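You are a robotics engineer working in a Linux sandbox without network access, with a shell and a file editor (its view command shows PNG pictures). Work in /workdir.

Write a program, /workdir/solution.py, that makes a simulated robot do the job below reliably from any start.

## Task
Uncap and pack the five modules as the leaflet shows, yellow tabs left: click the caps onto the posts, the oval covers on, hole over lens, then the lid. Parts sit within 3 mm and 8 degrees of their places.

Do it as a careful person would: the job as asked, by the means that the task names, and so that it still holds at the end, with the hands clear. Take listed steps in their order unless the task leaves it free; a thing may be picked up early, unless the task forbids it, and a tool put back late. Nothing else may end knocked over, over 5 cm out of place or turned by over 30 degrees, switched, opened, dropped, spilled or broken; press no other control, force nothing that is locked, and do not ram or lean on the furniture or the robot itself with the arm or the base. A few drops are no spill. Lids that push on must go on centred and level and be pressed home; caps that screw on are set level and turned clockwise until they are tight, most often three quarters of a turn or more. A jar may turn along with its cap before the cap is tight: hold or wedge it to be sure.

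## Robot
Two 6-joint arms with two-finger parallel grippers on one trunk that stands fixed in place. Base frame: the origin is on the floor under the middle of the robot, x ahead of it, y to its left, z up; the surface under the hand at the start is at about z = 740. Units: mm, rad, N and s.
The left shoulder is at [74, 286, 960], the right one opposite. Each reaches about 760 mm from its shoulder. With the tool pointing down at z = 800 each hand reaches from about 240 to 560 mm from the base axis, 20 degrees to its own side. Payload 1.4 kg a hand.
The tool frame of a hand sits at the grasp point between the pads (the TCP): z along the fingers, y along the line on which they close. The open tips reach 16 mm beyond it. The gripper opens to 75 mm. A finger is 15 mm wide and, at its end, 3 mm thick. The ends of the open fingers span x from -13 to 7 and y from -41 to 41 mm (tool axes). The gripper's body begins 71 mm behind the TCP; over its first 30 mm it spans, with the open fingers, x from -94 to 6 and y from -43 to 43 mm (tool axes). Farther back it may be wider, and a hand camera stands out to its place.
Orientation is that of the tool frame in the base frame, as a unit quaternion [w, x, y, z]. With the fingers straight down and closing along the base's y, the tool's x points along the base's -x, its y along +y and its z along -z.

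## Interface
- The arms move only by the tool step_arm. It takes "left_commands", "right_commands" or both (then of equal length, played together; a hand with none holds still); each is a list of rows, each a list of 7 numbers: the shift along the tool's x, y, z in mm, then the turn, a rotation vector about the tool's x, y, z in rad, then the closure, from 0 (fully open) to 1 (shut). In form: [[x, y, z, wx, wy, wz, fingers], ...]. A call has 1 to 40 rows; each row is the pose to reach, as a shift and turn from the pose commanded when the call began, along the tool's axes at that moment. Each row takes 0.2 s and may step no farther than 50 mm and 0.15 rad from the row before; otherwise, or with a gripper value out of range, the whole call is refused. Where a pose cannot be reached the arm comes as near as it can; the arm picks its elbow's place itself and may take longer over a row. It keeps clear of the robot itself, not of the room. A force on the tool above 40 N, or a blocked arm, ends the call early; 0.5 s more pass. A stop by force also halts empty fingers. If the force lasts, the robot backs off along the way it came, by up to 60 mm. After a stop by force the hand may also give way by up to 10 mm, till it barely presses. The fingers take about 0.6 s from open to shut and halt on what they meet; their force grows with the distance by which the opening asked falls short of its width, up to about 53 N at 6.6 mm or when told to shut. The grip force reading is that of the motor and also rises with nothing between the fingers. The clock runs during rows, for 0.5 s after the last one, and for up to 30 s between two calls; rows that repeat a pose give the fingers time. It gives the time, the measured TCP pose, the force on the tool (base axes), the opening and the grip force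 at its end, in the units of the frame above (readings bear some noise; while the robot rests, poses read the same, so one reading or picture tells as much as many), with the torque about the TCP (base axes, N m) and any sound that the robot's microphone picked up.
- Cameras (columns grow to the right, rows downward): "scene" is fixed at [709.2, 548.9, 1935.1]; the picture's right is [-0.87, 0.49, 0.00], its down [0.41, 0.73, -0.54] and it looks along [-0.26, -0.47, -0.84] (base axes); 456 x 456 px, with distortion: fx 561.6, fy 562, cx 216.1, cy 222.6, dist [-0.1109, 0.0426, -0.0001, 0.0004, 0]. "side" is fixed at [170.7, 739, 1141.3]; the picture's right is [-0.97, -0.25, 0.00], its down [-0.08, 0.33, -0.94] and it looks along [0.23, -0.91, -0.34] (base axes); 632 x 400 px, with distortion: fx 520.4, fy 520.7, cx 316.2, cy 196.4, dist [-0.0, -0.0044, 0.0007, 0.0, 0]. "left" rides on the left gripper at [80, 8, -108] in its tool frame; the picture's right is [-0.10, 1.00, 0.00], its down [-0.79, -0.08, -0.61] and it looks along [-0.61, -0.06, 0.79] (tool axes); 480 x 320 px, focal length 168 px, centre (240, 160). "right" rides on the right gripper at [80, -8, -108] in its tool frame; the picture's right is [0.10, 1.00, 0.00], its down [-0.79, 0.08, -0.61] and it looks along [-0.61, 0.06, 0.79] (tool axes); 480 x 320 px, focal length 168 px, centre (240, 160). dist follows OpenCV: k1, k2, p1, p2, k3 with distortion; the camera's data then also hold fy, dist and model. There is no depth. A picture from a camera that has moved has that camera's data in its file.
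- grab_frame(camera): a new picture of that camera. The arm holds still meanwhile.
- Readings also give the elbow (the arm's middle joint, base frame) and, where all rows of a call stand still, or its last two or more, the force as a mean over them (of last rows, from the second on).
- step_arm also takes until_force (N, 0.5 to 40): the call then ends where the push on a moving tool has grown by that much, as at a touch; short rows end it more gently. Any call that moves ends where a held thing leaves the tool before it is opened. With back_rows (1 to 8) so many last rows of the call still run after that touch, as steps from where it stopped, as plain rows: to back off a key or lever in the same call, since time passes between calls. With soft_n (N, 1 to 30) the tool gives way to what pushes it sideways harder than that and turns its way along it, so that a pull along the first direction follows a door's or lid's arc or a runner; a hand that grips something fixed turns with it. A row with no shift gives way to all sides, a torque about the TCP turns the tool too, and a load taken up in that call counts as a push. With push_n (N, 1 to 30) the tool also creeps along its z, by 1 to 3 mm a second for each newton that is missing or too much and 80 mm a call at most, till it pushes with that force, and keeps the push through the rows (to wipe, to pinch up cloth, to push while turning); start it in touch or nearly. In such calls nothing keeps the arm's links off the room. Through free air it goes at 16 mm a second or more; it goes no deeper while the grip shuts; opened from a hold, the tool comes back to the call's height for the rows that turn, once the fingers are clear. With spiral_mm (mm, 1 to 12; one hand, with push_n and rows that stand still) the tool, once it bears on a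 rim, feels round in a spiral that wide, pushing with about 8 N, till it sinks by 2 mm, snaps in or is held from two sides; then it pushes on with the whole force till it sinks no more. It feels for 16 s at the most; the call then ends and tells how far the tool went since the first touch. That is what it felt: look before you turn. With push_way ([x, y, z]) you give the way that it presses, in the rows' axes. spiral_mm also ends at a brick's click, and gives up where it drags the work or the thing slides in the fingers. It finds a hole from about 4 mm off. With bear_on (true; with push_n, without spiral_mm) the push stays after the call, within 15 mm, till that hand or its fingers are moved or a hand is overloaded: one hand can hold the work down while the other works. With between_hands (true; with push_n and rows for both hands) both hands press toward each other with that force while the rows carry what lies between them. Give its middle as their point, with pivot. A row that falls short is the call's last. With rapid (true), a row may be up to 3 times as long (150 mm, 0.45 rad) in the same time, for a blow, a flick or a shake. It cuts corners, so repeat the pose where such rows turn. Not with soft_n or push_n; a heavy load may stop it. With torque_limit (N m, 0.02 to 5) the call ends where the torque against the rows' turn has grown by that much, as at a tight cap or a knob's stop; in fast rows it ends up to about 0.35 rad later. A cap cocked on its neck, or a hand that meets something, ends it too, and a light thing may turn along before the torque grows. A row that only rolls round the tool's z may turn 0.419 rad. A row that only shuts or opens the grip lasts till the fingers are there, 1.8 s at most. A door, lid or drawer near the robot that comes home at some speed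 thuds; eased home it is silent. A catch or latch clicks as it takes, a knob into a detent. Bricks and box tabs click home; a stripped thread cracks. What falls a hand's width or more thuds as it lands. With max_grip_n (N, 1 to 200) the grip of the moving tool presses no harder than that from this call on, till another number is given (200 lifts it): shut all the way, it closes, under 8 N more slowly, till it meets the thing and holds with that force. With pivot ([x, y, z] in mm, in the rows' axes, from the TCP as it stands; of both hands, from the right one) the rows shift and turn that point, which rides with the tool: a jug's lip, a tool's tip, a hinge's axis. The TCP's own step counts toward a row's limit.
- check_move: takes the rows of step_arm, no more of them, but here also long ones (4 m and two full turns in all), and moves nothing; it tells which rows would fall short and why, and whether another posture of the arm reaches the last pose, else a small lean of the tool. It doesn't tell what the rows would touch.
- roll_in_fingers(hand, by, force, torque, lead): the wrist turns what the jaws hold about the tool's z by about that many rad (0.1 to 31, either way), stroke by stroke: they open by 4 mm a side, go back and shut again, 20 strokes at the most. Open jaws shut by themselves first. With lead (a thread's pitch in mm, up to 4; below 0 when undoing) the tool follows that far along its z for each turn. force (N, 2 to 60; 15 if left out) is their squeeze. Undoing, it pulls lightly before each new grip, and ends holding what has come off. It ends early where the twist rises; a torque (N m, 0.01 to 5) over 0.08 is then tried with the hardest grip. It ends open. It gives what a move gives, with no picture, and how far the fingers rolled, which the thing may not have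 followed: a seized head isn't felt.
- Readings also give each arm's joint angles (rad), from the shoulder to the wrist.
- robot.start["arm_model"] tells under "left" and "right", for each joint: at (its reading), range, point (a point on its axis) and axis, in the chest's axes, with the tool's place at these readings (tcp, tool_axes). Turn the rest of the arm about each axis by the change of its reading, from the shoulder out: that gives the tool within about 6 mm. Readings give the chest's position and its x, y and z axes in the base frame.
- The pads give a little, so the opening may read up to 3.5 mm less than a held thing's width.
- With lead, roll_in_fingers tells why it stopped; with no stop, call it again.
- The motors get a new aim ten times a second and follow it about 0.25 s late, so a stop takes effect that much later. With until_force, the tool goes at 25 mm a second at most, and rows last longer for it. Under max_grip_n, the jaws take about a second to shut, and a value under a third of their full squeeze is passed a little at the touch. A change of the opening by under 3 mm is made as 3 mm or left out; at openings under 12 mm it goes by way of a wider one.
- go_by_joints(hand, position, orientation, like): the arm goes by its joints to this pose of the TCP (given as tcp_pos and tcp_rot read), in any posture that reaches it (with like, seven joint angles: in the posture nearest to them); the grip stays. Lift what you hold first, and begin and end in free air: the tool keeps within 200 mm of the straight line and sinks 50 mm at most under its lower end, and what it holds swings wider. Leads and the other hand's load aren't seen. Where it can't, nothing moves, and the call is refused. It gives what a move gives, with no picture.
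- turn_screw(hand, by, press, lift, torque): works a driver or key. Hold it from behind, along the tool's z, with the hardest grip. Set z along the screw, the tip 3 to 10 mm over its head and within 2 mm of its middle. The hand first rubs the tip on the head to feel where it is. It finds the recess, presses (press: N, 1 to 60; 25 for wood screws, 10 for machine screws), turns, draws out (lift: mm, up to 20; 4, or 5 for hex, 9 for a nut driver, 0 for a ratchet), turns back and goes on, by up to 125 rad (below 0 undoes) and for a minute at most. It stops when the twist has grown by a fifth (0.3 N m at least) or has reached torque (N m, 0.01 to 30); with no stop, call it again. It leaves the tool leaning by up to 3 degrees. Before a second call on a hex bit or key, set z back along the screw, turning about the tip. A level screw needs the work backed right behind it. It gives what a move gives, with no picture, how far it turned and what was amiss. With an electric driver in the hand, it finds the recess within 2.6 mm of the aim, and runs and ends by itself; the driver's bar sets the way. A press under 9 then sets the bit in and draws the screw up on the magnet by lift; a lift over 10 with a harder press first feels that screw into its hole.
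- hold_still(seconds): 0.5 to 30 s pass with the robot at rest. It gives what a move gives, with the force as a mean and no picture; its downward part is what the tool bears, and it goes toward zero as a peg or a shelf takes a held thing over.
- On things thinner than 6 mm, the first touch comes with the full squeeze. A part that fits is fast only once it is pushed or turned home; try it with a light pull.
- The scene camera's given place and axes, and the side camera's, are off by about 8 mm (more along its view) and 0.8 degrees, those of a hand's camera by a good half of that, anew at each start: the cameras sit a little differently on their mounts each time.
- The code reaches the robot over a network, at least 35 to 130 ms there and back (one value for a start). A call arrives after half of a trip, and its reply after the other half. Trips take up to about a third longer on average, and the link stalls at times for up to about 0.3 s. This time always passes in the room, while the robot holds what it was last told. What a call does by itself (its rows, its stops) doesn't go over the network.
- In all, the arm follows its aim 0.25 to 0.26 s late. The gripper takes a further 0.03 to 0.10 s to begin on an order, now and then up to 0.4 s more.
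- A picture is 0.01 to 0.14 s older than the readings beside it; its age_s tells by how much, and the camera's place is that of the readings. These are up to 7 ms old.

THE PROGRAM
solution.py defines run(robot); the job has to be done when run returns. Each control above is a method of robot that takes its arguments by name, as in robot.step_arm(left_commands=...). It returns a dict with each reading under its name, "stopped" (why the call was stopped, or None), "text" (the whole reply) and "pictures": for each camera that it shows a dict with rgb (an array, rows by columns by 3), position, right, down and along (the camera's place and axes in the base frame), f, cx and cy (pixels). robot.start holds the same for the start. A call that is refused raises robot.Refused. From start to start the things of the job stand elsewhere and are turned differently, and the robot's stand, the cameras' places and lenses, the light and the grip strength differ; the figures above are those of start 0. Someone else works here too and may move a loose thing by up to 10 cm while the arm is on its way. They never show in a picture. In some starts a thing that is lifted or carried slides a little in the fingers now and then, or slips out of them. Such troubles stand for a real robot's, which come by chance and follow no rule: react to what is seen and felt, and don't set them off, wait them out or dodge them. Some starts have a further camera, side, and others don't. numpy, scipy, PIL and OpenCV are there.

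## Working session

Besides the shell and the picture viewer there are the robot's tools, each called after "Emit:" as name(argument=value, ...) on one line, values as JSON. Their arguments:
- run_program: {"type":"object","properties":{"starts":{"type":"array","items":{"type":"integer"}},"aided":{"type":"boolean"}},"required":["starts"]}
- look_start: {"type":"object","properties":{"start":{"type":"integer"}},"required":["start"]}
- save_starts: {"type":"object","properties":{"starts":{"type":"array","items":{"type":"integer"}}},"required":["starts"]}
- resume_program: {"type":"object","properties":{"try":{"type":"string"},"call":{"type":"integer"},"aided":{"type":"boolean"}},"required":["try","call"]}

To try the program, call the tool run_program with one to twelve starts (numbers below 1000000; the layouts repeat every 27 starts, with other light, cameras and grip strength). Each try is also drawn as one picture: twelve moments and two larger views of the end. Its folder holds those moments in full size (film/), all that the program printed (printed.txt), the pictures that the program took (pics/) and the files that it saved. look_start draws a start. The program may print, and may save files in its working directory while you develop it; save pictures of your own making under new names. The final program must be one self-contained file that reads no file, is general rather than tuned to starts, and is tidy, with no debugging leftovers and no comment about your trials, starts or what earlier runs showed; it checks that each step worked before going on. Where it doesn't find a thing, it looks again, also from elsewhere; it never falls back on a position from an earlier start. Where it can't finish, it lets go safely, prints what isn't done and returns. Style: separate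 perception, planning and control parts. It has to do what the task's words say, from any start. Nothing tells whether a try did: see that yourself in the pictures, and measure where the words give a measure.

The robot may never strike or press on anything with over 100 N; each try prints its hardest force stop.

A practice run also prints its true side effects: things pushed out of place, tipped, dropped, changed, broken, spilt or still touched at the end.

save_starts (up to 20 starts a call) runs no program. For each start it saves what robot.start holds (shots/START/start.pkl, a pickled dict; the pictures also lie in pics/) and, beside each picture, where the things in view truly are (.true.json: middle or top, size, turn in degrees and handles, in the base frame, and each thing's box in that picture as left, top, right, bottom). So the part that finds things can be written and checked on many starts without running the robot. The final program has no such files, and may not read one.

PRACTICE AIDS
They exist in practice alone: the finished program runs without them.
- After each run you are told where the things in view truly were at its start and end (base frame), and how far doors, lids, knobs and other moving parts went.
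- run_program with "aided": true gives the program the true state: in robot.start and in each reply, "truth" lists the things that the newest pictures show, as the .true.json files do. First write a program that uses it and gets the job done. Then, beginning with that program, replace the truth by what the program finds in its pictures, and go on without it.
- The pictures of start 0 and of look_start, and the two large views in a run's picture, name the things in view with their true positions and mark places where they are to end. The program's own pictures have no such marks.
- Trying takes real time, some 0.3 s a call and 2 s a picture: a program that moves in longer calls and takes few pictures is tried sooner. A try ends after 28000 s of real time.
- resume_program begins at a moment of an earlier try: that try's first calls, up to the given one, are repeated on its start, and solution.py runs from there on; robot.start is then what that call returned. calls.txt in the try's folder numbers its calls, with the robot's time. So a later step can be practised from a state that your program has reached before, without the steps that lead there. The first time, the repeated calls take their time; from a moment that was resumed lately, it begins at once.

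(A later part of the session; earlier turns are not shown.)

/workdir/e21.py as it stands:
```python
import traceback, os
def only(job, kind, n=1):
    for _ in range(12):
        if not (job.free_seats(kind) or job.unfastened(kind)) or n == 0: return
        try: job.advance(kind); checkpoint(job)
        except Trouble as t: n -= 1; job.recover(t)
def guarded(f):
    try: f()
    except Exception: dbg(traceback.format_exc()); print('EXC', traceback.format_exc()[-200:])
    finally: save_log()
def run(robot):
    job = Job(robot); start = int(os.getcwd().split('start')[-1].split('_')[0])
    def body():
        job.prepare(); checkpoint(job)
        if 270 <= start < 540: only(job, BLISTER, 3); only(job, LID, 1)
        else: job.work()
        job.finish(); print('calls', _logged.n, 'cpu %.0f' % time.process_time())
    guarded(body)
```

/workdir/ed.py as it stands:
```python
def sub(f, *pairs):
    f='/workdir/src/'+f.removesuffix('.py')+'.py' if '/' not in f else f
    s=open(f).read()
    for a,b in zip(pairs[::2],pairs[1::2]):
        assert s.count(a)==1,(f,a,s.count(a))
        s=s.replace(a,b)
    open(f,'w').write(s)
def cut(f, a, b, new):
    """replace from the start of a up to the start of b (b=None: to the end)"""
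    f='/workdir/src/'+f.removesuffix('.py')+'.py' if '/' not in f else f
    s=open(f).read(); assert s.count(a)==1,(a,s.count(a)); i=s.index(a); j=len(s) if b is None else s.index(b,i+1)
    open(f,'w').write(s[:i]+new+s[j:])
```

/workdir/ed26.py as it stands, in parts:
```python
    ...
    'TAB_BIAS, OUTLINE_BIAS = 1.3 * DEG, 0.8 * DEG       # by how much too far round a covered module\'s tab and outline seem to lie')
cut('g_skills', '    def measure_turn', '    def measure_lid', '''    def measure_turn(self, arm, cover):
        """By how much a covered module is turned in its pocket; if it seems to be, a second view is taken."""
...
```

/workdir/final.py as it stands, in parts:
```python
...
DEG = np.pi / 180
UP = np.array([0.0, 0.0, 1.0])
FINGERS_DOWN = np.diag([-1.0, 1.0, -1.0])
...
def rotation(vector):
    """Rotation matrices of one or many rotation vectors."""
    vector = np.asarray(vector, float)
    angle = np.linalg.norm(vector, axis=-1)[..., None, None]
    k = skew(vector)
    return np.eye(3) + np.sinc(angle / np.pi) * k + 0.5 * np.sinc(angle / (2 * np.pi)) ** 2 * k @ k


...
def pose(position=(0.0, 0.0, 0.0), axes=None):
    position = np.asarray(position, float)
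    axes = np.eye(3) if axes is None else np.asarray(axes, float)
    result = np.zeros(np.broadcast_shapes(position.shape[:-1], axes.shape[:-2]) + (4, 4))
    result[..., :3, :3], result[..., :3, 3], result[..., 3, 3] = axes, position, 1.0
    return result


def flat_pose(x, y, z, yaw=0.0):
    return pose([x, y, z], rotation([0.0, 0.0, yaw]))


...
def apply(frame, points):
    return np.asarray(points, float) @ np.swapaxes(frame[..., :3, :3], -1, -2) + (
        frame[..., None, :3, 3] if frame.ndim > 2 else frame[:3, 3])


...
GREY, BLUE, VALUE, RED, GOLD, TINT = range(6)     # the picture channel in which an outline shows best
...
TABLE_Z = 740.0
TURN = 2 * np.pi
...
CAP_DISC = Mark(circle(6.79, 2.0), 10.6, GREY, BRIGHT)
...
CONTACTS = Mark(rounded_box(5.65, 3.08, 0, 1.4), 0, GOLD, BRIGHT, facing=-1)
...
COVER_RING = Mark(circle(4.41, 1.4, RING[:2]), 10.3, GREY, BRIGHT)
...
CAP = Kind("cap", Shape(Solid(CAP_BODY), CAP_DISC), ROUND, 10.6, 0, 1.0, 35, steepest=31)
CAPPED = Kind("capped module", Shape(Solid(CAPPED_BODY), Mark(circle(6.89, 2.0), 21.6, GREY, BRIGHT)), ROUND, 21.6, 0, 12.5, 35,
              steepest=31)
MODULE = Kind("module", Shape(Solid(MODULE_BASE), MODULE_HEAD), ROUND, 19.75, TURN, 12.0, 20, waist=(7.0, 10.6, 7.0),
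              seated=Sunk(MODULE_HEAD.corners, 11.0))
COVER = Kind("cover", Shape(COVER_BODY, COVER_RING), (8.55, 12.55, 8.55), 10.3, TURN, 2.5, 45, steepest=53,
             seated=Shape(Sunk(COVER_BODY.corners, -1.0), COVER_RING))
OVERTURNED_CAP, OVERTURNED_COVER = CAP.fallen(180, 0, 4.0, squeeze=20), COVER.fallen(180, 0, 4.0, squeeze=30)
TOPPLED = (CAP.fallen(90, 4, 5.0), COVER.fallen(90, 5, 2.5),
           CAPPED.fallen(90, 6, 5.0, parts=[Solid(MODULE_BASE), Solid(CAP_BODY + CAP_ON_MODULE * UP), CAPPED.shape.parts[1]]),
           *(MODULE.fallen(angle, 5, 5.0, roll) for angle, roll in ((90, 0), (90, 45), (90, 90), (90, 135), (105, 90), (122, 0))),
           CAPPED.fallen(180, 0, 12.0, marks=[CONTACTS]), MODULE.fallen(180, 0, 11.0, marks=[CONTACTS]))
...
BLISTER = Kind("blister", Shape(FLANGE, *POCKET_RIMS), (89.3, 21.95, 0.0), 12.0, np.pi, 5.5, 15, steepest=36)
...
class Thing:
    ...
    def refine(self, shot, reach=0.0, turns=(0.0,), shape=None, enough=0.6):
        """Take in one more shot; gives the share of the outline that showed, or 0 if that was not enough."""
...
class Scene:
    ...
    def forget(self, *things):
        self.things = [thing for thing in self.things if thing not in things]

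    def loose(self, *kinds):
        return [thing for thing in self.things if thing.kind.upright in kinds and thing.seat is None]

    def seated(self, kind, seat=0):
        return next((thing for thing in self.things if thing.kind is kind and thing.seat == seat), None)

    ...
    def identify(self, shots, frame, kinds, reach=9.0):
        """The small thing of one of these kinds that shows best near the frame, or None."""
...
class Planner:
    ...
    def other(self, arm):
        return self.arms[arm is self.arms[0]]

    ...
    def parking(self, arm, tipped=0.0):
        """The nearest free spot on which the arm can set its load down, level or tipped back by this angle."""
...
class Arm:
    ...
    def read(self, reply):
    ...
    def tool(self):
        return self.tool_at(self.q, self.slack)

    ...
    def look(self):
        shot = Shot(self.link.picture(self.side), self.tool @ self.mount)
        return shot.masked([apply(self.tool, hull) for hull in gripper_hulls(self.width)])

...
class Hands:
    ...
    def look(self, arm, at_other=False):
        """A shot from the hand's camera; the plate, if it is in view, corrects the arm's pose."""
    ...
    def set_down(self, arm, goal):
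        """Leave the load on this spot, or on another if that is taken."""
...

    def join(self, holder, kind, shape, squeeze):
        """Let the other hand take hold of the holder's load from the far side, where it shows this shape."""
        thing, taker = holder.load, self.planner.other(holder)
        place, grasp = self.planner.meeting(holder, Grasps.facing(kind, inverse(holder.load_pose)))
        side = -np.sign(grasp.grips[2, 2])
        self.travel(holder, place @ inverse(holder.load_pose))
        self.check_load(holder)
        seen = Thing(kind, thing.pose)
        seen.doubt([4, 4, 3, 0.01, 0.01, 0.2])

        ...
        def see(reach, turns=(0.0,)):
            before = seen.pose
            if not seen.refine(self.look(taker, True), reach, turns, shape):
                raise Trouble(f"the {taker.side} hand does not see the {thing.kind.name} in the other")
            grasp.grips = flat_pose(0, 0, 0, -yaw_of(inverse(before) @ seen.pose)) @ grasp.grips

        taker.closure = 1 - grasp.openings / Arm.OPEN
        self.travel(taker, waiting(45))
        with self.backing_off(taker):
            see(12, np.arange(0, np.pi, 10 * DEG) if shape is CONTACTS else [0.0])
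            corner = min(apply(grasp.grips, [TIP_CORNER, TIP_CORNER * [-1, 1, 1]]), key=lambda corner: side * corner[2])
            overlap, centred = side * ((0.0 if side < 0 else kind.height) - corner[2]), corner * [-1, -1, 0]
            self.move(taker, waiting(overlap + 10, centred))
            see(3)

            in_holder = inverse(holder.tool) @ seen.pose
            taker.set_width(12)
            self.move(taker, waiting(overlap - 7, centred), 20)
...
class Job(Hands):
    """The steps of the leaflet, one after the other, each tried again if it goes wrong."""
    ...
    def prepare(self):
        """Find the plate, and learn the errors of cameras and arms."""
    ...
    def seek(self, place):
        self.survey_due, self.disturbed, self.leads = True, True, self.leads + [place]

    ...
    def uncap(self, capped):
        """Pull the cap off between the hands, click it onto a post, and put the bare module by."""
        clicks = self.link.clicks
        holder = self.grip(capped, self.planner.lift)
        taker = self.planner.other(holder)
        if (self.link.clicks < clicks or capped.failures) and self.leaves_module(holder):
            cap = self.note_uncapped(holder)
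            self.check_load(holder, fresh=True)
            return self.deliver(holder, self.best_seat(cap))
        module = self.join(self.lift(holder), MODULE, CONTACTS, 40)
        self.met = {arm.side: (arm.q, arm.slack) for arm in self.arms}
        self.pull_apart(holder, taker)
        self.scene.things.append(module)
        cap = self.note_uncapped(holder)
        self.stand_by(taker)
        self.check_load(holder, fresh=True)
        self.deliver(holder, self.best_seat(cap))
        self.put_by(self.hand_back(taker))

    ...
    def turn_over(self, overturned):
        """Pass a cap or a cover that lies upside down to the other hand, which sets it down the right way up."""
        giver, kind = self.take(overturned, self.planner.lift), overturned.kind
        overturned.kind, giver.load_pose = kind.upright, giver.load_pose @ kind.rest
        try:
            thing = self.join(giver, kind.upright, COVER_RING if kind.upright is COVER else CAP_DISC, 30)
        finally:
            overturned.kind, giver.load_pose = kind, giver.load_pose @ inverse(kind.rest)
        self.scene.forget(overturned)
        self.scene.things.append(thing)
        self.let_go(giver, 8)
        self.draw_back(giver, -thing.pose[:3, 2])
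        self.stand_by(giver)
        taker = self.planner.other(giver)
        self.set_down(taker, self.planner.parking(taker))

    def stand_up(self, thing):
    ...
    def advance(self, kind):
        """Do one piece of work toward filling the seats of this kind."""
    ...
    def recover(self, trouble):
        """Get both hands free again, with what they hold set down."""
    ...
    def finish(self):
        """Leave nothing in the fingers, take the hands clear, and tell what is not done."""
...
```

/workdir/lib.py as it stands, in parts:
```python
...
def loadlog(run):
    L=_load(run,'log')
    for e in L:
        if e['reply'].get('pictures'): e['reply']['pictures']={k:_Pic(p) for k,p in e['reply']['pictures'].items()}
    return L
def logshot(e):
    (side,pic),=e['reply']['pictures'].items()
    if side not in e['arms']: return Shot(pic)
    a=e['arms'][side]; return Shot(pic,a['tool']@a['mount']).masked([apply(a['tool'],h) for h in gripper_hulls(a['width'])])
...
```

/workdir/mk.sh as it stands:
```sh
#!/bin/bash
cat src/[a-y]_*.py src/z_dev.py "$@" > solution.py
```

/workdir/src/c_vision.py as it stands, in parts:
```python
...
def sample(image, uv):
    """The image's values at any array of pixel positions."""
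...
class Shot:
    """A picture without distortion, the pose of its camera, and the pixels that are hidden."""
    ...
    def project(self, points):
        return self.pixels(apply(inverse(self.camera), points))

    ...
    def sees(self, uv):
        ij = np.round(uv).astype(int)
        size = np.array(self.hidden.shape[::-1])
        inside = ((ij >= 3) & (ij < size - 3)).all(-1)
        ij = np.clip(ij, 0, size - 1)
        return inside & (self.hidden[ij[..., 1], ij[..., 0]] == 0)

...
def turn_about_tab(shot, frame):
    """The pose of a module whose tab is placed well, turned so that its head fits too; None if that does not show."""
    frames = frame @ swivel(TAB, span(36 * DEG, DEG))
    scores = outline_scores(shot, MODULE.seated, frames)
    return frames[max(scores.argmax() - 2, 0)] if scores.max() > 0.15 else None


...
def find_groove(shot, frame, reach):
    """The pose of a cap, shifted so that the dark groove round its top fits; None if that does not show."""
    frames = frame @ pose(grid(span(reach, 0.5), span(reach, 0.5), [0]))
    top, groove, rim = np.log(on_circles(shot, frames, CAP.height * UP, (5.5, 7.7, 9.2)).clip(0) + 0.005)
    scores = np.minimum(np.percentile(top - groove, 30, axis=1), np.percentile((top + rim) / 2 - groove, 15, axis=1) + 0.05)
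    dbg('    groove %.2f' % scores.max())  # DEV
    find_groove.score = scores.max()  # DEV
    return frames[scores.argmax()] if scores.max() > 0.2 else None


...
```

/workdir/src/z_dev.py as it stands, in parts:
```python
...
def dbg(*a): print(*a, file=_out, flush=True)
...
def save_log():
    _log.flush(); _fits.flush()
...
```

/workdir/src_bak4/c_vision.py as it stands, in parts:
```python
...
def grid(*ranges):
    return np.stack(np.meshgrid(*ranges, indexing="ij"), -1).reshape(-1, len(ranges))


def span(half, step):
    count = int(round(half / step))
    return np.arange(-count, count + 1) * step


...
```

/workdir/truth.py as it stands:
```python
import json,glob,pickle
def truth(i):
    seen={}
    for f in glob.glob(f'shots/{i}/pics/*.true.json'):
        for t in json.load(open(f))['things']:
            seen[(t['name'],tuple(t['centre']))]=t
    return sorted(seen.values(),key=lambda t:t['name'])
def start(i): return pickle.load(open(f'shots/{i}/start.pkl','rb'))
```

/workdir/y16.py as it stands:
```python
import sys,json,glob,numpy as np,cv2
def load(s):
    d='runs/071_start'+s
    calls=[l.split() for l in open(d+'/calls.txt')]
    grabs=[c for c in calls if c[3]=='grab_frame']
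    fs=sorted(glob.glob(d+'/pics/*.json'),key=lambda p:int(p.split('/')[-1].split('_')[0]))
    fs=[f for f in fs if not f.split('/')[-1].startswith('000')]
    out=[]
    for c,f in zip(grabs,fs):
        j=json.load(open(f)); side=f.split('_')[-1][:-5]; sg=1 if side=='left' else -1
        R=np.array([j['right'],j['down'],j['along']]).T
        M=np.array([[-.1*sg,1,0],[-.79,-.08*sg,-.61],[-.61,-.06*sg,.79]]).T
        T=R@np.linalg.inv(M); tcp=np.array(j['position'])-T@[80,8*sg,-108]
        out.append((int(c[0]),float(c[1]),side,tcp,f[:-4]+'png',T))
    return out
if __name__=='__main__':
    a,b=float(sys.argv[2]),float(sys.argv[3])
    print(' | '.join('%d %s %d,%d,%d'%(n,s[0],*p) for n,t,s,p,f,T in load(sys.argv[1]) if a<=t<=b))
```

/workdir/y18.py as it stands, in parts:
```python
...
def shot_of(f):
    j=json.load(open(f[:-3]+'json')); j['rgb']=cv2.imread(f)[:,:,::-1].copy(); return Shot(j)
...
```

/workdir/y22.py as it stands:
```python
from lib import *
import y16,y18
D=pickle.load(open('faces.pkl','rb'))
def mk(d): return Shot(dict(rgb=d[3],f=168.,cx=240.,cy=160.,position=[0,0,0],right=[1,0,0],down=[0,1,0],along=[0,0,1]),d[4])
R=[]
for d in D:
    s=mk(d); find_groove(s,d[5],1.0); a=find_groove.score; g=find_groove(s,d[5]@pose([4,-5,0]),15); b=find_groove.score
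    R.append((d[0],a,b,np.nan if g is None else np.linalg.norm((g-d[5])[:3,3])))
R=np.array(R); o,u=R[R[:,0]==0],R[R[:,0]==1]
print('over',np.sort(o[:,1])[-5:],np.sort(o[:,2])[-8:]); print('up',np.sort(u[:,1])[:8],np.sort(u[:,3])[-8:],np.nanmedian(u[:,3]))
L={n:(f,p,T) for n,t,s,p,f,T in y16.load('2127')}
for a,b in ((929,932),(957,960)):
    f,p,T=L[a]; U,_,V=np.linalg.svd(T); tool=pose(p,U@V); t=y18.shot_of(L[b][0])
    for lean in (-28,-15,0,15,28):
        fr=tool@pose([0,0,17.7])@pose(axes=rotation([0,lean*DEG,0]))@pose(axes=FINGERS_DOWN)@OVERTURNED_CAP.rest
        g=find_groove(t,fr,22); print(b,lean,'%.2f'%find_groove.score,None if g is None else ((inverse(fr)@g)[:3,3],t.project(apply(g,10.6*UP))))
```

```bash
cd /workdir; python - <<'E'
import glob,re,numpy as np
A=[];G=[]
for f in glob.glob('runs/06[0-9]_*/dev.txt')+glob.glob('runs/070_*/dev.txt'):
    L=open(f).read().split('\n')
    for i,l in enumerate(L):
        if 'touch: gap' in l:
            G.append(float(l.split()[2])); 
            b=[x for x in L[max(i-5,0):i] if 'taker sees' in x]; c=[x for x in L[i:i+4] if 'taker sees' in x]
            if b and c: A.append([np.hypot(*map(float,re.search(r'\[([^\]]*)\]',x)[1].split()[:2])) for x in (b[0],c[0])])
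A=np.array(A); print(len(A),np.percentile(A,[50,75,90,97,100],axis=0).T.round(1),np.percentile(G,[0,5,50,95,100]))
E
sed -i '/dbg(.    groove/d' src/c_vision.py; ./mk.sh e21.py; cat > y23.py <<'E'
from lib import *
import y16,y18,lib
L={n:(f,p,T) for n,t,s,p,f,T in y16.load('2127')}
spokes = rotation(np.outer(np.arange(16) * TURN / 16, UP))[:, :, 0]
for a,b in ((929,932),(957,960)):
    f,p,T=L[a]; U,_,V=np.linalg.svd(T); tool=pose(p,U@V); t=y18.shot_of(L[b][0])
    for lean in (-15,0,15):
      fr=tool@pose([0,0,17.7])@pose(axes=rotation([0,lean*DEG,0]))@pose(axes=FINGERS_DOWN)@OVERTURNED_CAP.rest
      true=t.on_plane
      for dz in (-8,0,8,16):
        frames=fr@pose([-7,14-dz*0,dz])@pose(grid(span(14,.5),span(18,.5),[0])); row=[]
        for ch in (GREY,VALUE):
          top,gr,rim=(np.log(sample(t.channels[ch],t.project(apply(frames,10.6*UP+r*spokes))).clip(0)+.005) for r in (5.5,7.7,9.2))
          for sc in (np.minimum(np.percentile(top-gr,30,axis=1),np.percentile((top+rim)/2-gr,15,axis=1)+.05),np.median(np.minimum(top,rim)-gr,axis=1)):
            row.append('%.2f %s'%(sc.max(),t.project(apply(frames[sc.argmax()],10.6*UP)).round().astype(int)))
        print(b,lean,dz,*row)
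E
python y23.py
```

```text
260 [[1.2 2.  3.  4.1 6. ]
 [1.3 2.3 3.  3.8 5.9]] [-2.9 -1.5 -0.1  1.6  2.5]
932 -15 -8 0.06 [234  88] 0.28 [237 108] 0.06 [234  88] 0.16 [237 108]
932 -15 0 0.08 [232  88] 0.44 [236 107] 0.09 [232  88] 0.43 [238 106]
932 -15 8 0.05 [236 118] 0.41 [237 107] 0.06 [236 118] 0.40 [237 107]
932 -15 16 0.05 [241 124] 0.10 [236 106] 0.06 [241 129] 0.07 [236 106]
932 0 -8 0.51 [239 108] 0.64 [239 108] 0.46 [239 108] 0.55 [238 108]
932 0 0 0.07 [236 118] 0.40 [237 107] 0.07 [236 118] 0.31 [238 107]
932 0 8 0.07 [236 119] 0.49 [238 106] 0.08 [236 119] 0.53 [238 107]
932 0 16 0.06 [254 112] 0.27 [239 106] 0.07 [236 119] 0.40 [239 106]
932 15 -8 0.18 [238 108] 0.39 [239 108] 0.13 [238 108] 0.36 [239 108]
932 15 0 0.11 [233 102] 0.47 [240 107] 0.10 [233 102] 0.43 [240 107]
932 15 8 0.07 [236 119] 0.49 [240 106] 0.07 [236 119] 0.50 [240 106]
932 15 16 0.05 [237 119] 0.07 [251 134] 0.07 [254 112] 0.07 [251 133]
960 -15 -8 0.08 [232  89] 0.31 [237 106] 0.07 [232  89] 0.22 [237 106]
960 -15 0 0.21 [236 107] 0.34 [235 106] 0.19 [236 107] 0.28 [235 106]
960 -15 8 0.07 [232 106] 0.30 [237 107] 0.08 [232 107] 0.24 [235 106]
960 -15 16 0.07 [216 116] 0.20 [233 106] 0.08 [231 106] 0.21 [233 106]
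960 0 -8 0.45 [237 108] 0.46 [237 107] 0.39 [237 108] 0.37 [237 108]
960 0 0 0.09 [231  90] 0.40 [238 108] 0.09 [231  90] 0.30 [238 108]
960 0 8 0.06 [250 125] 0.41 [235 107] 0.07 [250 125] 0.33 [235 107]
960 0 16 0.06 [246 126] 0.30 [234 107] 0.05 [219 124] 0.33 [234 107]
960 15 -8 0.30 [237 107] 0.54 [238 107] 0.22 [236 108] 0.41 [238 107]
960 15 0 0.28 [238 107] 0.51 [237 107] 0.30 [237 107] 0.45 [237 107]
960 15 8 0.07 [250 125] 0.27 [238 106] 0.07 [249 125] 0.25 [238 107]
960 15 16 0.06 [245 127] 0.04 [235 110] 0.06 [249 125] 0.06 [234 109]
```

```bash
cd /workdir; cat > ed28.py <<'E'
from ed import *
sub('c_vision', '''    scores = np.minimum(np.percentile(top - groove, 30, axis=1), np.percentile((top + rim) / 2 - groove, 15, axis=1) + 0.05)
''', '''    scores = np.median(np.minimum(top, rim) - groove, axis=1)
''', '(5.5, 7.7, 9.2)', '(5.5, 7.7, 9.4)', 'if scores.max() > 0.2 else None', 'if scores.max() > 0.15 else None')
sub('g_skills', 'def join(self, holder, kind, shape, squeeze):', 'def join(self, holder, kind, squeeze):',
'from the far side, where it shows this shape."""', 'from the far side, where it shows a thing of this kind."""',
'''            before = seen.pose
            if not seen.refine(self.look(taker, True), reach, turns, shape):
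''', '''            before, shot = seen.pose, self.look(taker, True)
            if kind is CAP:     # its glossy top may mirror something dark; then the arms' own reckoning has to do
                groove = find_groove(shot, before, min(reach, 8))
                seen.pose = before if groove is None else groove
                dbg('    GROOVE %.2f' % find_groove.score)  # DEV
            elif not seen.refine(shot, reach, turns, CONTACTS if kind is MODULE else COVER_RING):
''', 'if shape is CONTACTS else', 'if kind is MODULE else')
sub('h_job', 'MODULE, CONTACTS, 40)', 'MODULE, 40)', 'kind.upright, COVER_RING if kind.upright is COVER else CAP_DISC, 30)', 'kind.upright, 30)',
'''        taker = self.planner.other(giver)
        self.set_down(taker, self.planner.parking(taker))
''', '''        taker, thing.kinds = self.planner.other(giver), kind.postures
        self.set_down(taker, self.planner.parking(taker))
''')
E
python ed28.py; cat > e32.py <<'E'
import traceback, os
def run(robot):
    job = Job(robot)
    try:
        job.prepare()
        while not job.scene.seated(BLISTER, 0):
            try: job.advance(BLISTER)
            except Trouble as t: job.recover(t)
        deliver = job.deliver
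        job.deliver = lambda arm, seat: job.set_down(arm, job.planner.parking(arm))
        job.advance(CAP)
        job.deliver = deliver
        cap, = job.scene.loose(CAP)
        cap.kind, cap.kinds = OVERTURNED_CAP, (OVERTURNED_CAP,)
        dbg('FLIP')
        job.turn_over(cap)
        cap, = job.scene.loose(CAP); print('after flip', cap.kind.name)
        job.scene.forget(cap); job.seek(cap.place)
        dbg('FLIPPED')
        job.scene.loose_all = job.scene.loose
        for _ in range(9):
            if any(t.kind is CAP and t.home for t in job.scene.things): break
            for t in job.scene.loose(CAPPED): t.failures = 9
            try: job.advance(CAP); print([t.kind.name for t in job.scene.things if t.kind.upright is CAP])
            except Trouble as t: print('TROUBLE', t); job.recover(t)
        job.finish()
    except Exception: print(traceback.format_exc()[-600:])
    finally: save_log()
E
./mk.sh e21.py; python y22.py | head -2; ./mk.sh e32.py
```

```text
over [0.05 0.07 0.07 0.08 0.08] [0.16 0.17 0.18 0.21 0.21 0.23 0.28 0.32]
up [0.19 0.22 0.39 0.43 0.45 0.46 0.46 0.47] [1.12 1.41 1.41 1.41 1.41 1.41 1.8  1.8 ] 0.5000000000000511
```

Emit:
run_program(starts=[2125,2127,2079,2083], aided=true)

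```text
start 2125: the program ran to its end; ended at 666 s after 338 calls; force stops 0; side effects: none; picture: runs/072_start2125/film.png
truly, at the start (base frame, mm): blister strip middle [344.0, -339.0, 746.0], turned -94.0 degrees; sample module middle [403.0, 298.0, 758.0], turned -59.0 degrees; sample module middle [392.0, 193.0, 758.0], turned -154.0 degrees; sample module middle [338.0, 249.0, 758.0], turned 16.0 degrees; sample module middle [281.0, 305.0, 758.0], turned -114.0 degrees; sample module middle [270.0, 199.0, 758.0], turned 66.0 degrees; round transport cap middle [403.0, 298.0, 765.0], turned -59.0 degrees; oval face cover middle [589.0, -325.0, 745.0], turned 129.0 degrees; round transport cap middle [392.0, 193.0, 765.0], turned -154.0 degrees; oval face cover middle [505.0, -272.0, 753.0], turned 173.0 degrees; round transport cap middle [338.0, 249.0, 765.0], turned 16.0 degrees; oval face cover middle [527.0, -348.0, 753.0], turned -20.0 degrees; round transport cap middle [281.0, 305.0, 765.0], turned -114.0 degrees; oval face cover middle [461.0, -397.0, 753.0], turned -80.0 degrees; round transport cap middle [270.0, 199.0, 765.0], turned 66.0 degrees; oval face cover middle [392.0, -426.0, 745.0], turned 58.0 degrees
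truly, at the end (base frame, mm): blister strip middle [395.0, -69.0, 756.0], turned -90.0 degrees; sample module middle [403.0, 298.0, 758.0], turned -59.0 degrees; sample module middle [392.0, 193.0, 758.0], turned -154.0 degrees; sample module middle [338.0, 249.0, 758.0], turned 16.0 degrees; sample module middle [281.0, 305.0, 758.0], turned -114.0 degrees; sample module middle [315.0, -137.0, 750.0], turned -61.0 degrees; round transport cap middle [403.0, 298.0, 765.0], turned -59.0 degrees; oval face cover middle [589.0, -325.0, 745.0], turned 129.0 degrees; round transport cap middle [392.0, 193.0, 765.0], turned -154.0 degrees; oval face cover middle [505.0, -272.0, 753.0], turned 173.0 degrees; round transport cap middle [338.0, 249.0, 765.0], turned 16.0 degrees; oval face cover middle [527.0, -348.0, 753.0], turned -20.0 degrees; round transport cap middle [281.0, 305.0, 765.0], turned -114.0 degrees; oval face cover middle [461.0, -397.0, 753.0], turned -80.0 degrees; round transport cap middle [470.0, -160.0, 767.0], turned 75.0 degrees; oval face cover middle [392.0, -426.0, 745.0], turned 58.0 degrees
after flip overturned cap
['overturned cap']
TROUBLE what seemed a overturned cap is a lying cap
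TROUBLE what seemed a lying cap is a overturned cap
['cap']
['cap']
Not done: 4 caps on the posts, 5 modules in the pockets, 5 covers on the modules, the lid on the blister

start 2127: the program ran to its end; ended at 849 s after 396 calls; force stops 0; side effects: none; picture: runs/072_start2127/film.png
truly, at the start (base frame, mm): blister strip middle [326.0, -66.0, 746.0], turned 84.0 degrees; sample module middle [404.0, 209.0, 758.0], turned -58.0 degrees; sample module middle [395.0, 104.0, 758.0], turned -153.0 degrees; sample module middle [340.0, 159.0, 758.0], turned 17.0 degrees; sample module middle [282.0, 213.0, 758.0], turned -113.0 degrees; sample module middle [273.0, 107.0, 758.0], turned 67.0 degrees; round transport cap middle [404.0, 209.0, 765.0], turned -58.0 degrees; oval face cover middle [426.0, -348.0, 753.0], turned -113.0 degrees; round transport cap middle [395.0, 104.0, 765.0], turned -153.0 degrees; oval face cover middle [417.0, -418.0, 753.0], turned 125.0 degrees; round transport cap middle [340.0, 159.0, 765.0], turned 17.0 degrees; oval face cover middle [626.0, -331.0, 745.0], turned 1.0 degrees; round transport cap middle [282.0, 213.0, 765.0], turned -113.0 degrees; oval face cover middle [483.0, -545.0, 745.0], turned -135.0 degrees; round transport cap middle [273.0, 107.0, 765.0], turned 67.0 degrees; oval face cover middle [471.0, -484.0, 753.0], turned -175.0 degrees
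truly, at the end (base frame, mm): blister strip middle [395.0, -120.0, 756.0], turned 90.0 degrees; sample module middle [404.0, 209.0, 758.0], turned -58.0 degrees; sample module middle [395.0, 104.0, 758.0], turned -153.0 degrees; sample module middle [340.0, 159.0, 758.0], turned 17.0 degrees; sample module middle [282.0, 213.0, 758.0], turned -113.0 degrees; sample module middle [311.0, -115.0, 750.0], turned -61.0 degrees; round transport cap middle [404.0, 209.0, 765.0], turned -58.0 degrees; oval face cover middle [426.0, -348.0, 753.0], turned -113.0 degrees; round transport cap middle [395.0, 104.0, 765.0], turned -153.0 degrees; oval face cover middle [417.0, -418.0, 753.0], turned 125.0 degrees; round transport cap middle [340.0, 159.0, 765.0], turned 17.0 degrees; oval face cover middle [626.0, -331.0, 745.0], turned 1.0 degrees; round transport cap middle [282.0, 213.0, 765.0], turned -113.0 degrees; oval face cover middle [483.0, -545.0, 745.0], turned -135.0 degrees; round transport cap middle [470.0, -210.0, 767.0], turned 120.0 degrees; oval face cover middle [471.0, -484.0, 753.0], turned -175.0 degrees
after flip cap
['overturned cap']
TROUBLE what seemed a overturned cap is a lying cap
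TROUBLE the lying cap is not where it was
['overturned cap']
['cap']
['cap']
['cap']
Not done: 4 caps on the posts, 5 modules in the pockets, 5 covers on the modules, the lid on the blister

start 2079: the program ran to its end; ended at 681 s after 323 calls; force stops 0; side effects: none; picture: runs/072_start2079/film.png
truly, at the start (base frame, mm): blister strip middle [306.0, -141.0, 746.0], turned -94.0 degrees; sample module middle [430.0, 254.0, 758.0], turned -49.0 degrees; sample module middle [436.0, 149.0, 758.0], turned -144.0 degrees; sample module middle [373.0, 195.0, 758.0], turned 26.0 degrees; sample module middle [308.0, 241.0, 758.0], turned -104.0 degrees; sample module middle [315.0, 134.0, 758.0], turned 76.0 degrees; round transport cap middle [430.0, 254.0, 765.0], turned -49.0 degrees; oval face cover middle [667.0, -348.0, 745.0], turned 122.0 degrees; round transport cap middle [436.0, 149.0, 765.0], turned -144.0 degrees; oval face cover middle [463.0, -329.0, 753.0], turned 175.0 degrees; round transport cap middle [373.0, 195.0, 765.0], turned 26.0 degrees; oval face cover middle [510.0, -434.0, 753.0], turned 150.0 degrees; round transport cap middle [308.0, 241.0, 765.0], turned -104.0 degrees; oval face cover middle [389.0, -461.0, 745.0], turned 115.0 degrees; round transport cap middle [315.0, 134.0, 765.0], turned 76.0 degrees; oval face cover middle [472.0, -480.0, 753.0], turned -41.0 degrees
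truly, at the end (base frame, mm): blister strip middle [396.0, -119.0, 756.0], turned -90.0 degrees; sample module middle [430.0, 254.0, 758.0], turned -49.0 degrees; sample module middle [311.0, -155.0, 750.0], turned 116.0 degrees; sample module middle [314.0, -100.0, 750.0], turned -2.0 degrees; sample module middle [308.0, 241.0, 758.0], turned -104.0 degrees; sample module middle [315.0, 134.0, 758.0], turned 76.0 degrees; round transport cap middle [430.0, 254.0, 765.0], turned -49.0 degrees; oval face cover middle [667.0, -348.0, 745.0], turned 122.0 degrees; round transport cap middle [357.0, 44.0, 746.0], turned 8.0 degrees; oval face cover middle [463.0, -329.0, 753.0], turned 175.0 degrees; round transport cap middle [470.0, -30.0, 767.0], turned 96.0 degrees; oval face cover middle [510.0, -434.0, 753.0], turned 150.0 degrees; round transport cap middle [308.0, 241.0, 765.0], turned -104.0 degrees; oval face cover middle [389.0, -461.0, 745.0], turned 115.0 degrees; round transport cap middle [315.0, 134.0, 765.0], turned 76.0 degrees; oval face cover middle [472.0, -480.0, 753.0], turned -41.0 degrees
after flip overturned cap
['overturned cap']
TROUBLE what seemed a overturned cap is a lying cap
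TROUBLE what seemed a lying cap is a overturned cap
TROUBLE what seemed a overturned cap is a module
['cap']
Not done: 4 caps on the posts, 5 modules in the pockets, 5 covers on the modules, the lid on the blister

start 2083: the program ran to its end; ended at 608 s after 311 calls; force stops 0; side effects: none; picture: runs/072_start2083/film.png
truly, at the start (base frame, mm): blister strip middle [359.0, -368.0, 746.0], turned -88.0 degrees; sample module middle [517.0, 262.0, 758.0], turned -59.0 degrees; sample module middle [506.0, 157.0, 758.0], turned -154.0 degrees; sample module middle [452.0, 213.0, 758.0], turned 16.0 degrees; sample module middle [396.0, 269.0, 758.0], turned -114.0 degrees; sample module middle [384.0, 163.0, 758.0], turned 66.0 degrees; round transport cap middle [517.0, 262.0, 765.0], turned -59.0 degrees; oval face cover middle [597.0, -386.0, 745.0], turned 95.0 degrees; round transport cap middle [506.0, 157.0, 765.0], turned -154.0 degrees; oval face cover middle [449.0, -404.0, 753.0], turned -108.0 degrees; round transport cap middle [452.0, 213.0, 765.0], turned 16.0 degrees; oval face cover middle [524.0, -385.0, 753.0], turned 150.0 degrees; round transport cap middle [396.0, 269.0, 765.0], turned -114.0 degrees; oval face cover middle [504.0, -511.0, 753.0], turned -107.0 degrees; round transport cap middle [384.0, 163.0, 765.0], turned 66.0 degrees; oval face cover middle [351.0, -495.0, 745.0], turned -93.0 degrees
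truly, at the end (base frame, mm): blister strip middle [394.0, -121.0, 756.0], turned 90.0 degrees; sample module middle [517.0, 262.0, 758.0], turned -59.0 degrees; sample module middle [506.0, 157.0, 758.0], turned -154.0 degrees; sample module middle [452.0, 213.0, 758.0], turned 16.0 degrees; sample module middle [396.0, 269.0, 758.0], turned -114.0 degrees; sample module middle [307.0, -124.0, 750.0], turned -63.0 degrees; round transport cap middle [517.0, 262.0, 765.0], turned -59.0 degrees; oval face cover middle [597.0, -386.0, 745.0], turned 95.0 degrees; round transport cap middle [506.0, 157.0, 765.0], turned -154.0 degrees; oval face cover middle [449.0, -404.0, 753.0], turned -108.0 degrees; round transport cap middle [452.0, 213.0, 765.0], turned 16.0 degrees; oval face cover middle [524.0, -385.0, 753.0], turned 150.0 degrees; round transport cap middle [396.0, 269.0, 765.0], turned -114.0 degrees; oval face cover middle [504.0, -511.0, 753.0], turned -107.0 degrees; round transport cap middle [470.0, -210.0, 767.0], turned 79.0 degrees; oval face cover middle [351.0, -495.0, 745.0], turned -93.0 degrees
after flip overturned cap
['overturned cap']
['cap']
['cap']
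Not done: 4 caps on the posts, 5 modules in the pockets, 5 covers on the modules, the lid on the blister
```

```bash
cd /workdir; grep -h "GROOVE\|touch: gap\|FLIP\|TROUBLE\|closed" runs/072_start2127/dev.txt | tail -24 | cut -c1-60 | paste - - -; grep -n "lookalikes\|missing()" src/*.py | cut -c1-150; ./mk.sh e21.py; cat > y24.py <<'E'
from lib import *
import re,collections,sys
from multiprocessing import Pool
D=pickle.load(open('faces.pkl','rb'))
if len(sys.argv)>1:
    for d in sorted(glob.glob('runs/072_*')):
        t=open(d+'/dev.txt').read(); L={e['n']:e for e in loadlog(d[5:])}
        n0=int(re.search(r'(\d+) recognise [^\n]*\n(?:[^\n]*\n){0,2}FLIPPED',t)[1])
        for n,e in L.items():
            if n>=n0 and e['name']=='grab_frame':
                for T in e['reply'].get('truth',[]):
                    if T['name'].startswith('round') and T['centre'][2]<748 and T['tilt']>150:
                        shot=logshot(e); fr=flat_pose(*T['centre'][:2],TABLE_Z+1)
                        uv=shot.project(fr[:3,3])
                        if np.linalg.norm(shot.eye-fr[:3,3])<260 and shot.sees(uv+grid([-14,14],[-14,14])).all(): D.append((0,d[5:],n,list(e['reply']['pictures'].values())[0]['rgb'],shot.camera,fr))
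    pickle.dump(D,open('faces.pkl','wb'))
def mk(d): return Shot(dict(rgb=d[3],f=168.,cx=240.,cy=160.,position=[0,0,0],right=[1,0,0],down=[0,1,0],along=[0,0,1]),d[4])
scene=pickle.load(open(sorted(glob.glob('runs/070_start2091/ck*.pkl'),key=lambda p:int(p.split('ck')[-1][:-4]))[0],'rb'))[0].scene
scene.things=[]; scene.trays=[]; scene.plate=flat_pose(2000,0,740)
def f(d):
    s=mk(d); fr=flat_pose(*d[5][:2,3],TABLE_Z)
    r=scene.identify([s],fr,CAP.postures,6); l=scene.identify([s],fr,[TOPPLED[0]],6); c=scene.identify([s],fr,[CAP],6)
    return d[0],r and r.kind.name,c.score if c else 0,l.score if l else 0
D=[d for k,d in enumerate(D) if (d[0]==0 and np.linalg.norm((d[4]-d[5])[:3,3])<240) or (d[0]==1 and k%6==0)]
with Pool(2) as P: R=P.map(f,D)
print(collections.Counter(r[:2] for r in R))
for k in (0,1): print(k,np.percentile([r[2]/max(r[3],.01) for r in R if r[0]==k],[0,5,10,25,50]).round(2))
E
time python y24.py add
```

```text
    closed 43.7 expected 44.0	    closed 23.2 expected 24.8	    touch: gap 0.6 holder moved [ 1.77  2.53 -0.36] [-0.8 -4
    closed 23.9 expected 24.8	    closed 13.6 expected 14.1	FLIP
    closed 23.5 expected 24.8	    GROOVE 0.01	    GROOVE 0.00
    touch: gap -6.0 holder moved [-0.44  0.35 -0.31] [ 5.4 -	    GROOVE 0.04	    closed 23.2 expected 24.8
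FLIPPED	TROUBLE what seemed a overturned cap is a lying cap	TROUBLE the lying cap is not where it was
    closed 23.5 expected 24.8	    GROOVE 0.54	    GROOVE 0.41
    touch: gap -2.5 holder moved [-0.17  1.31 -0.23] [ 4.2 -	    GROOVE 0.06	    closed 23.0 expected 24.8
    closed 23.5 expected 24.8		
src/d_scene.py:136:    def lookalikes(self, kind):
src/d_scene.py:340:            if thing.kind.upright in self.missing():
src/h_job.py:87:                if kind in scene.missing():
src/h_job.py:89:            if MODULE in scene.missing():
src/h_job.py:91:            kinds = [kind for kind in scene.missing() if kind in (SMALL_KINDS if self.disturbed else (CAPPED, COVER))]
src/h_job.py:94:            if not scene.missing():
src/h_job.py:294:            thing.failures, thing.kinds = thing.failures + 1, self.scene.lookalikes(thing.kind)Traceback (most recent call last):
  File "/workdir/y24.py", line 8, in <module>
    n0=int(re.search(r'(\d+) recognise [^\n]*\n(?:[^\n]*\n){0,2}FLIPPED',t)[1])
           ~~~~~~~~~~~~~~~~~~~~~~~~~~~~~~~~~~~~~~~~~~~~~~~~~~~~~~~~~~~~~~~~^^^
TypeError: 'NoneType' object is not subscriptable

real	0m2.821s
user	0m2.426s
sys	0m0.305s
```

```bash
cd /workdir; ls src* -d; ls src; grep -n "lookalikes\|def missing\|missing(" src/*.py; sed -n 100,175p src/d_scene.py
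```

```text
src
src_bak1
src_bak10
src_bak11
src_bak12
src_bak13
src_bak14
src_bak15
src_bak16
src_bak2
src_bak3
src_bak4
src_bak5
src_bak6
src_bak7
src_bak8
src_bak9
src_coax
a_geometry.py
b_shapes.py
c_vision.py
d_scene.py
e_plan.py
f_arm.py
g_skills.py
h_job.py
z_dev.py
src/d_scene.py:128:    def missing(self):
src/d_scene.py:136:    def lookalikes(self, kind):
src/d_scene.py:340:            if thing.kind.upright in self.missing():
src/h_job.py:87:                if kind in scene.missing():
src/h_job.py:89:            if MODULE in scene.missing():
src/h_job.py:91:            kinds = [kind for kind in scene.missing() if kind in (SMALL_KINDS if self.disturbed else (CAPPED, COVER))]
src/h_job.py:94:            if not scene.missing():
src/h_job.py:294:            thing.failures, thing.kinds = thing.failures + 1, self.scene.lookalikes(thing.kind)
            if self.footing > height + 2.0:
                return False
            self.pose = flat_pose(*self.place[:2], height, yaw_of(self.pose))
            self.doubt(SEATED * [1, 1, 0.03, 0.03, 0.03, 1])
            self.refine(shot)
        return self.kind is not COVER or ring_evidence(shot, self.pose) > -0.05

    def find_front(self, shot, least=0.0):
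        """Turn the pose of a module or a cover if the thing proves to face another way."""
        turn = tab_turn(shot, self.pose) if self.kind is MODULE else None
        if turn is not None:
            self.front = 1.0
        elif self.kind is COVER:
            self.front += ring_evidence(shot, self.pose)
            turn, self.front = np.pi * (self.front < 0), abs(self.front)
        if turn is not None and abs(turn) > least:
            spin = np.kron(np.eye(2), rotation(turn * UP))
            self.pose, self.covariance = self.pose @ flat_pose(0, 0, 0, turn), spin.T @ self.covariance @ spin


class Scene:
    """The fixtures and the things on the bench."""

    def __init__(self):
        self.plate, self.leaflet, self.things, self.trays = None, None, [], []
        self.strangers = []     # the room taken by what has turned up where nothing was known to be
        self.mirages = []       # the places at which a close look did not show what seemed to be there

    def missing(self):
        """The kinds of which not all have been found."""
        count = collections.Counter(thing.kind.upright for thing in self.things)
        caps, modules = 5 - count[CAPPED] - count[CAP], 5 - count[CAPPED] - count[MODULE]
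        wanted = {BLISTER: 1 - count[BLISTER], LID: 1 - count[LID], CAPPED: min(caps, modules), CAP: caps, MODULE: modules,
                  COVER: 5 - count[COVER]}
        return [kind for kind, number in wanted.items() if number > 0]

    def lookalikes(self, kind):
        """What a thing that was taken for this kind may be after a mishap."""
        family = (MODULE,) if all(self.seated(CAP, seat) for seat in range(5)) else (CAPPED, MODULE, CAP)
        return [posture for member in (family if kind.upright in family else [kind]) for posture in member.postures]

    def strays(self):
        """The loose small things that lie on the plate or in the blister, where they are in the way."""
        return [thing for thing in self.loose(*SMALL_KINDS) if self.blister_under(thing.place)
                or self.floors()[-1].distance(np.r_[thing.place[:2], TABLE_Z + 1]) < 0]

    def forget(self, *things):
        self.things = [thing for thing in self.things if thing not in things]

    def loose(self, *kinds):
        return [thing for thing in self.things if thing.kind.upright in kinds and thing.seat is None]

    def seated(self, kind, seat=0):
        return next((thing for thing in self.things if thing.kind is kind and thing.seat == seat), None)

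    def seat_pose(self, kind, seat):
        if kind is BLISTER:
            return self.plate @ NEST
        if kind is CAP:
            return raised(self.plate @ POSTS[seat], CAP_ON_POST)
        if kind is COVER:
            return raised(self.seat_pose(MODULE, seat), COVER_ON_MODULE)
        blister = self.seated(BLISTER).level
        return raised(blister, LID_ON_BLISTER) if kind is LID else blister @ POCKETS[seat]

    # ---- obstacles

    def on_bench(self, points, margin):
        local = apply(inverse(self.plate), points)[..., :2]
        return ((local > BENCH[0] + margin) & (local < BENCH[1] - margin)).all(-1)

    def floors(self):
        """The level surfaces above the table on which a thing may stand."""
        return ([Block(frame, *half, TRAY_FLOOR) for frame, half in self.trays]
                + [Block(self.plate @ pose([-41.25, 0, 0]), 68, 119, PLATE_TOP)])
```

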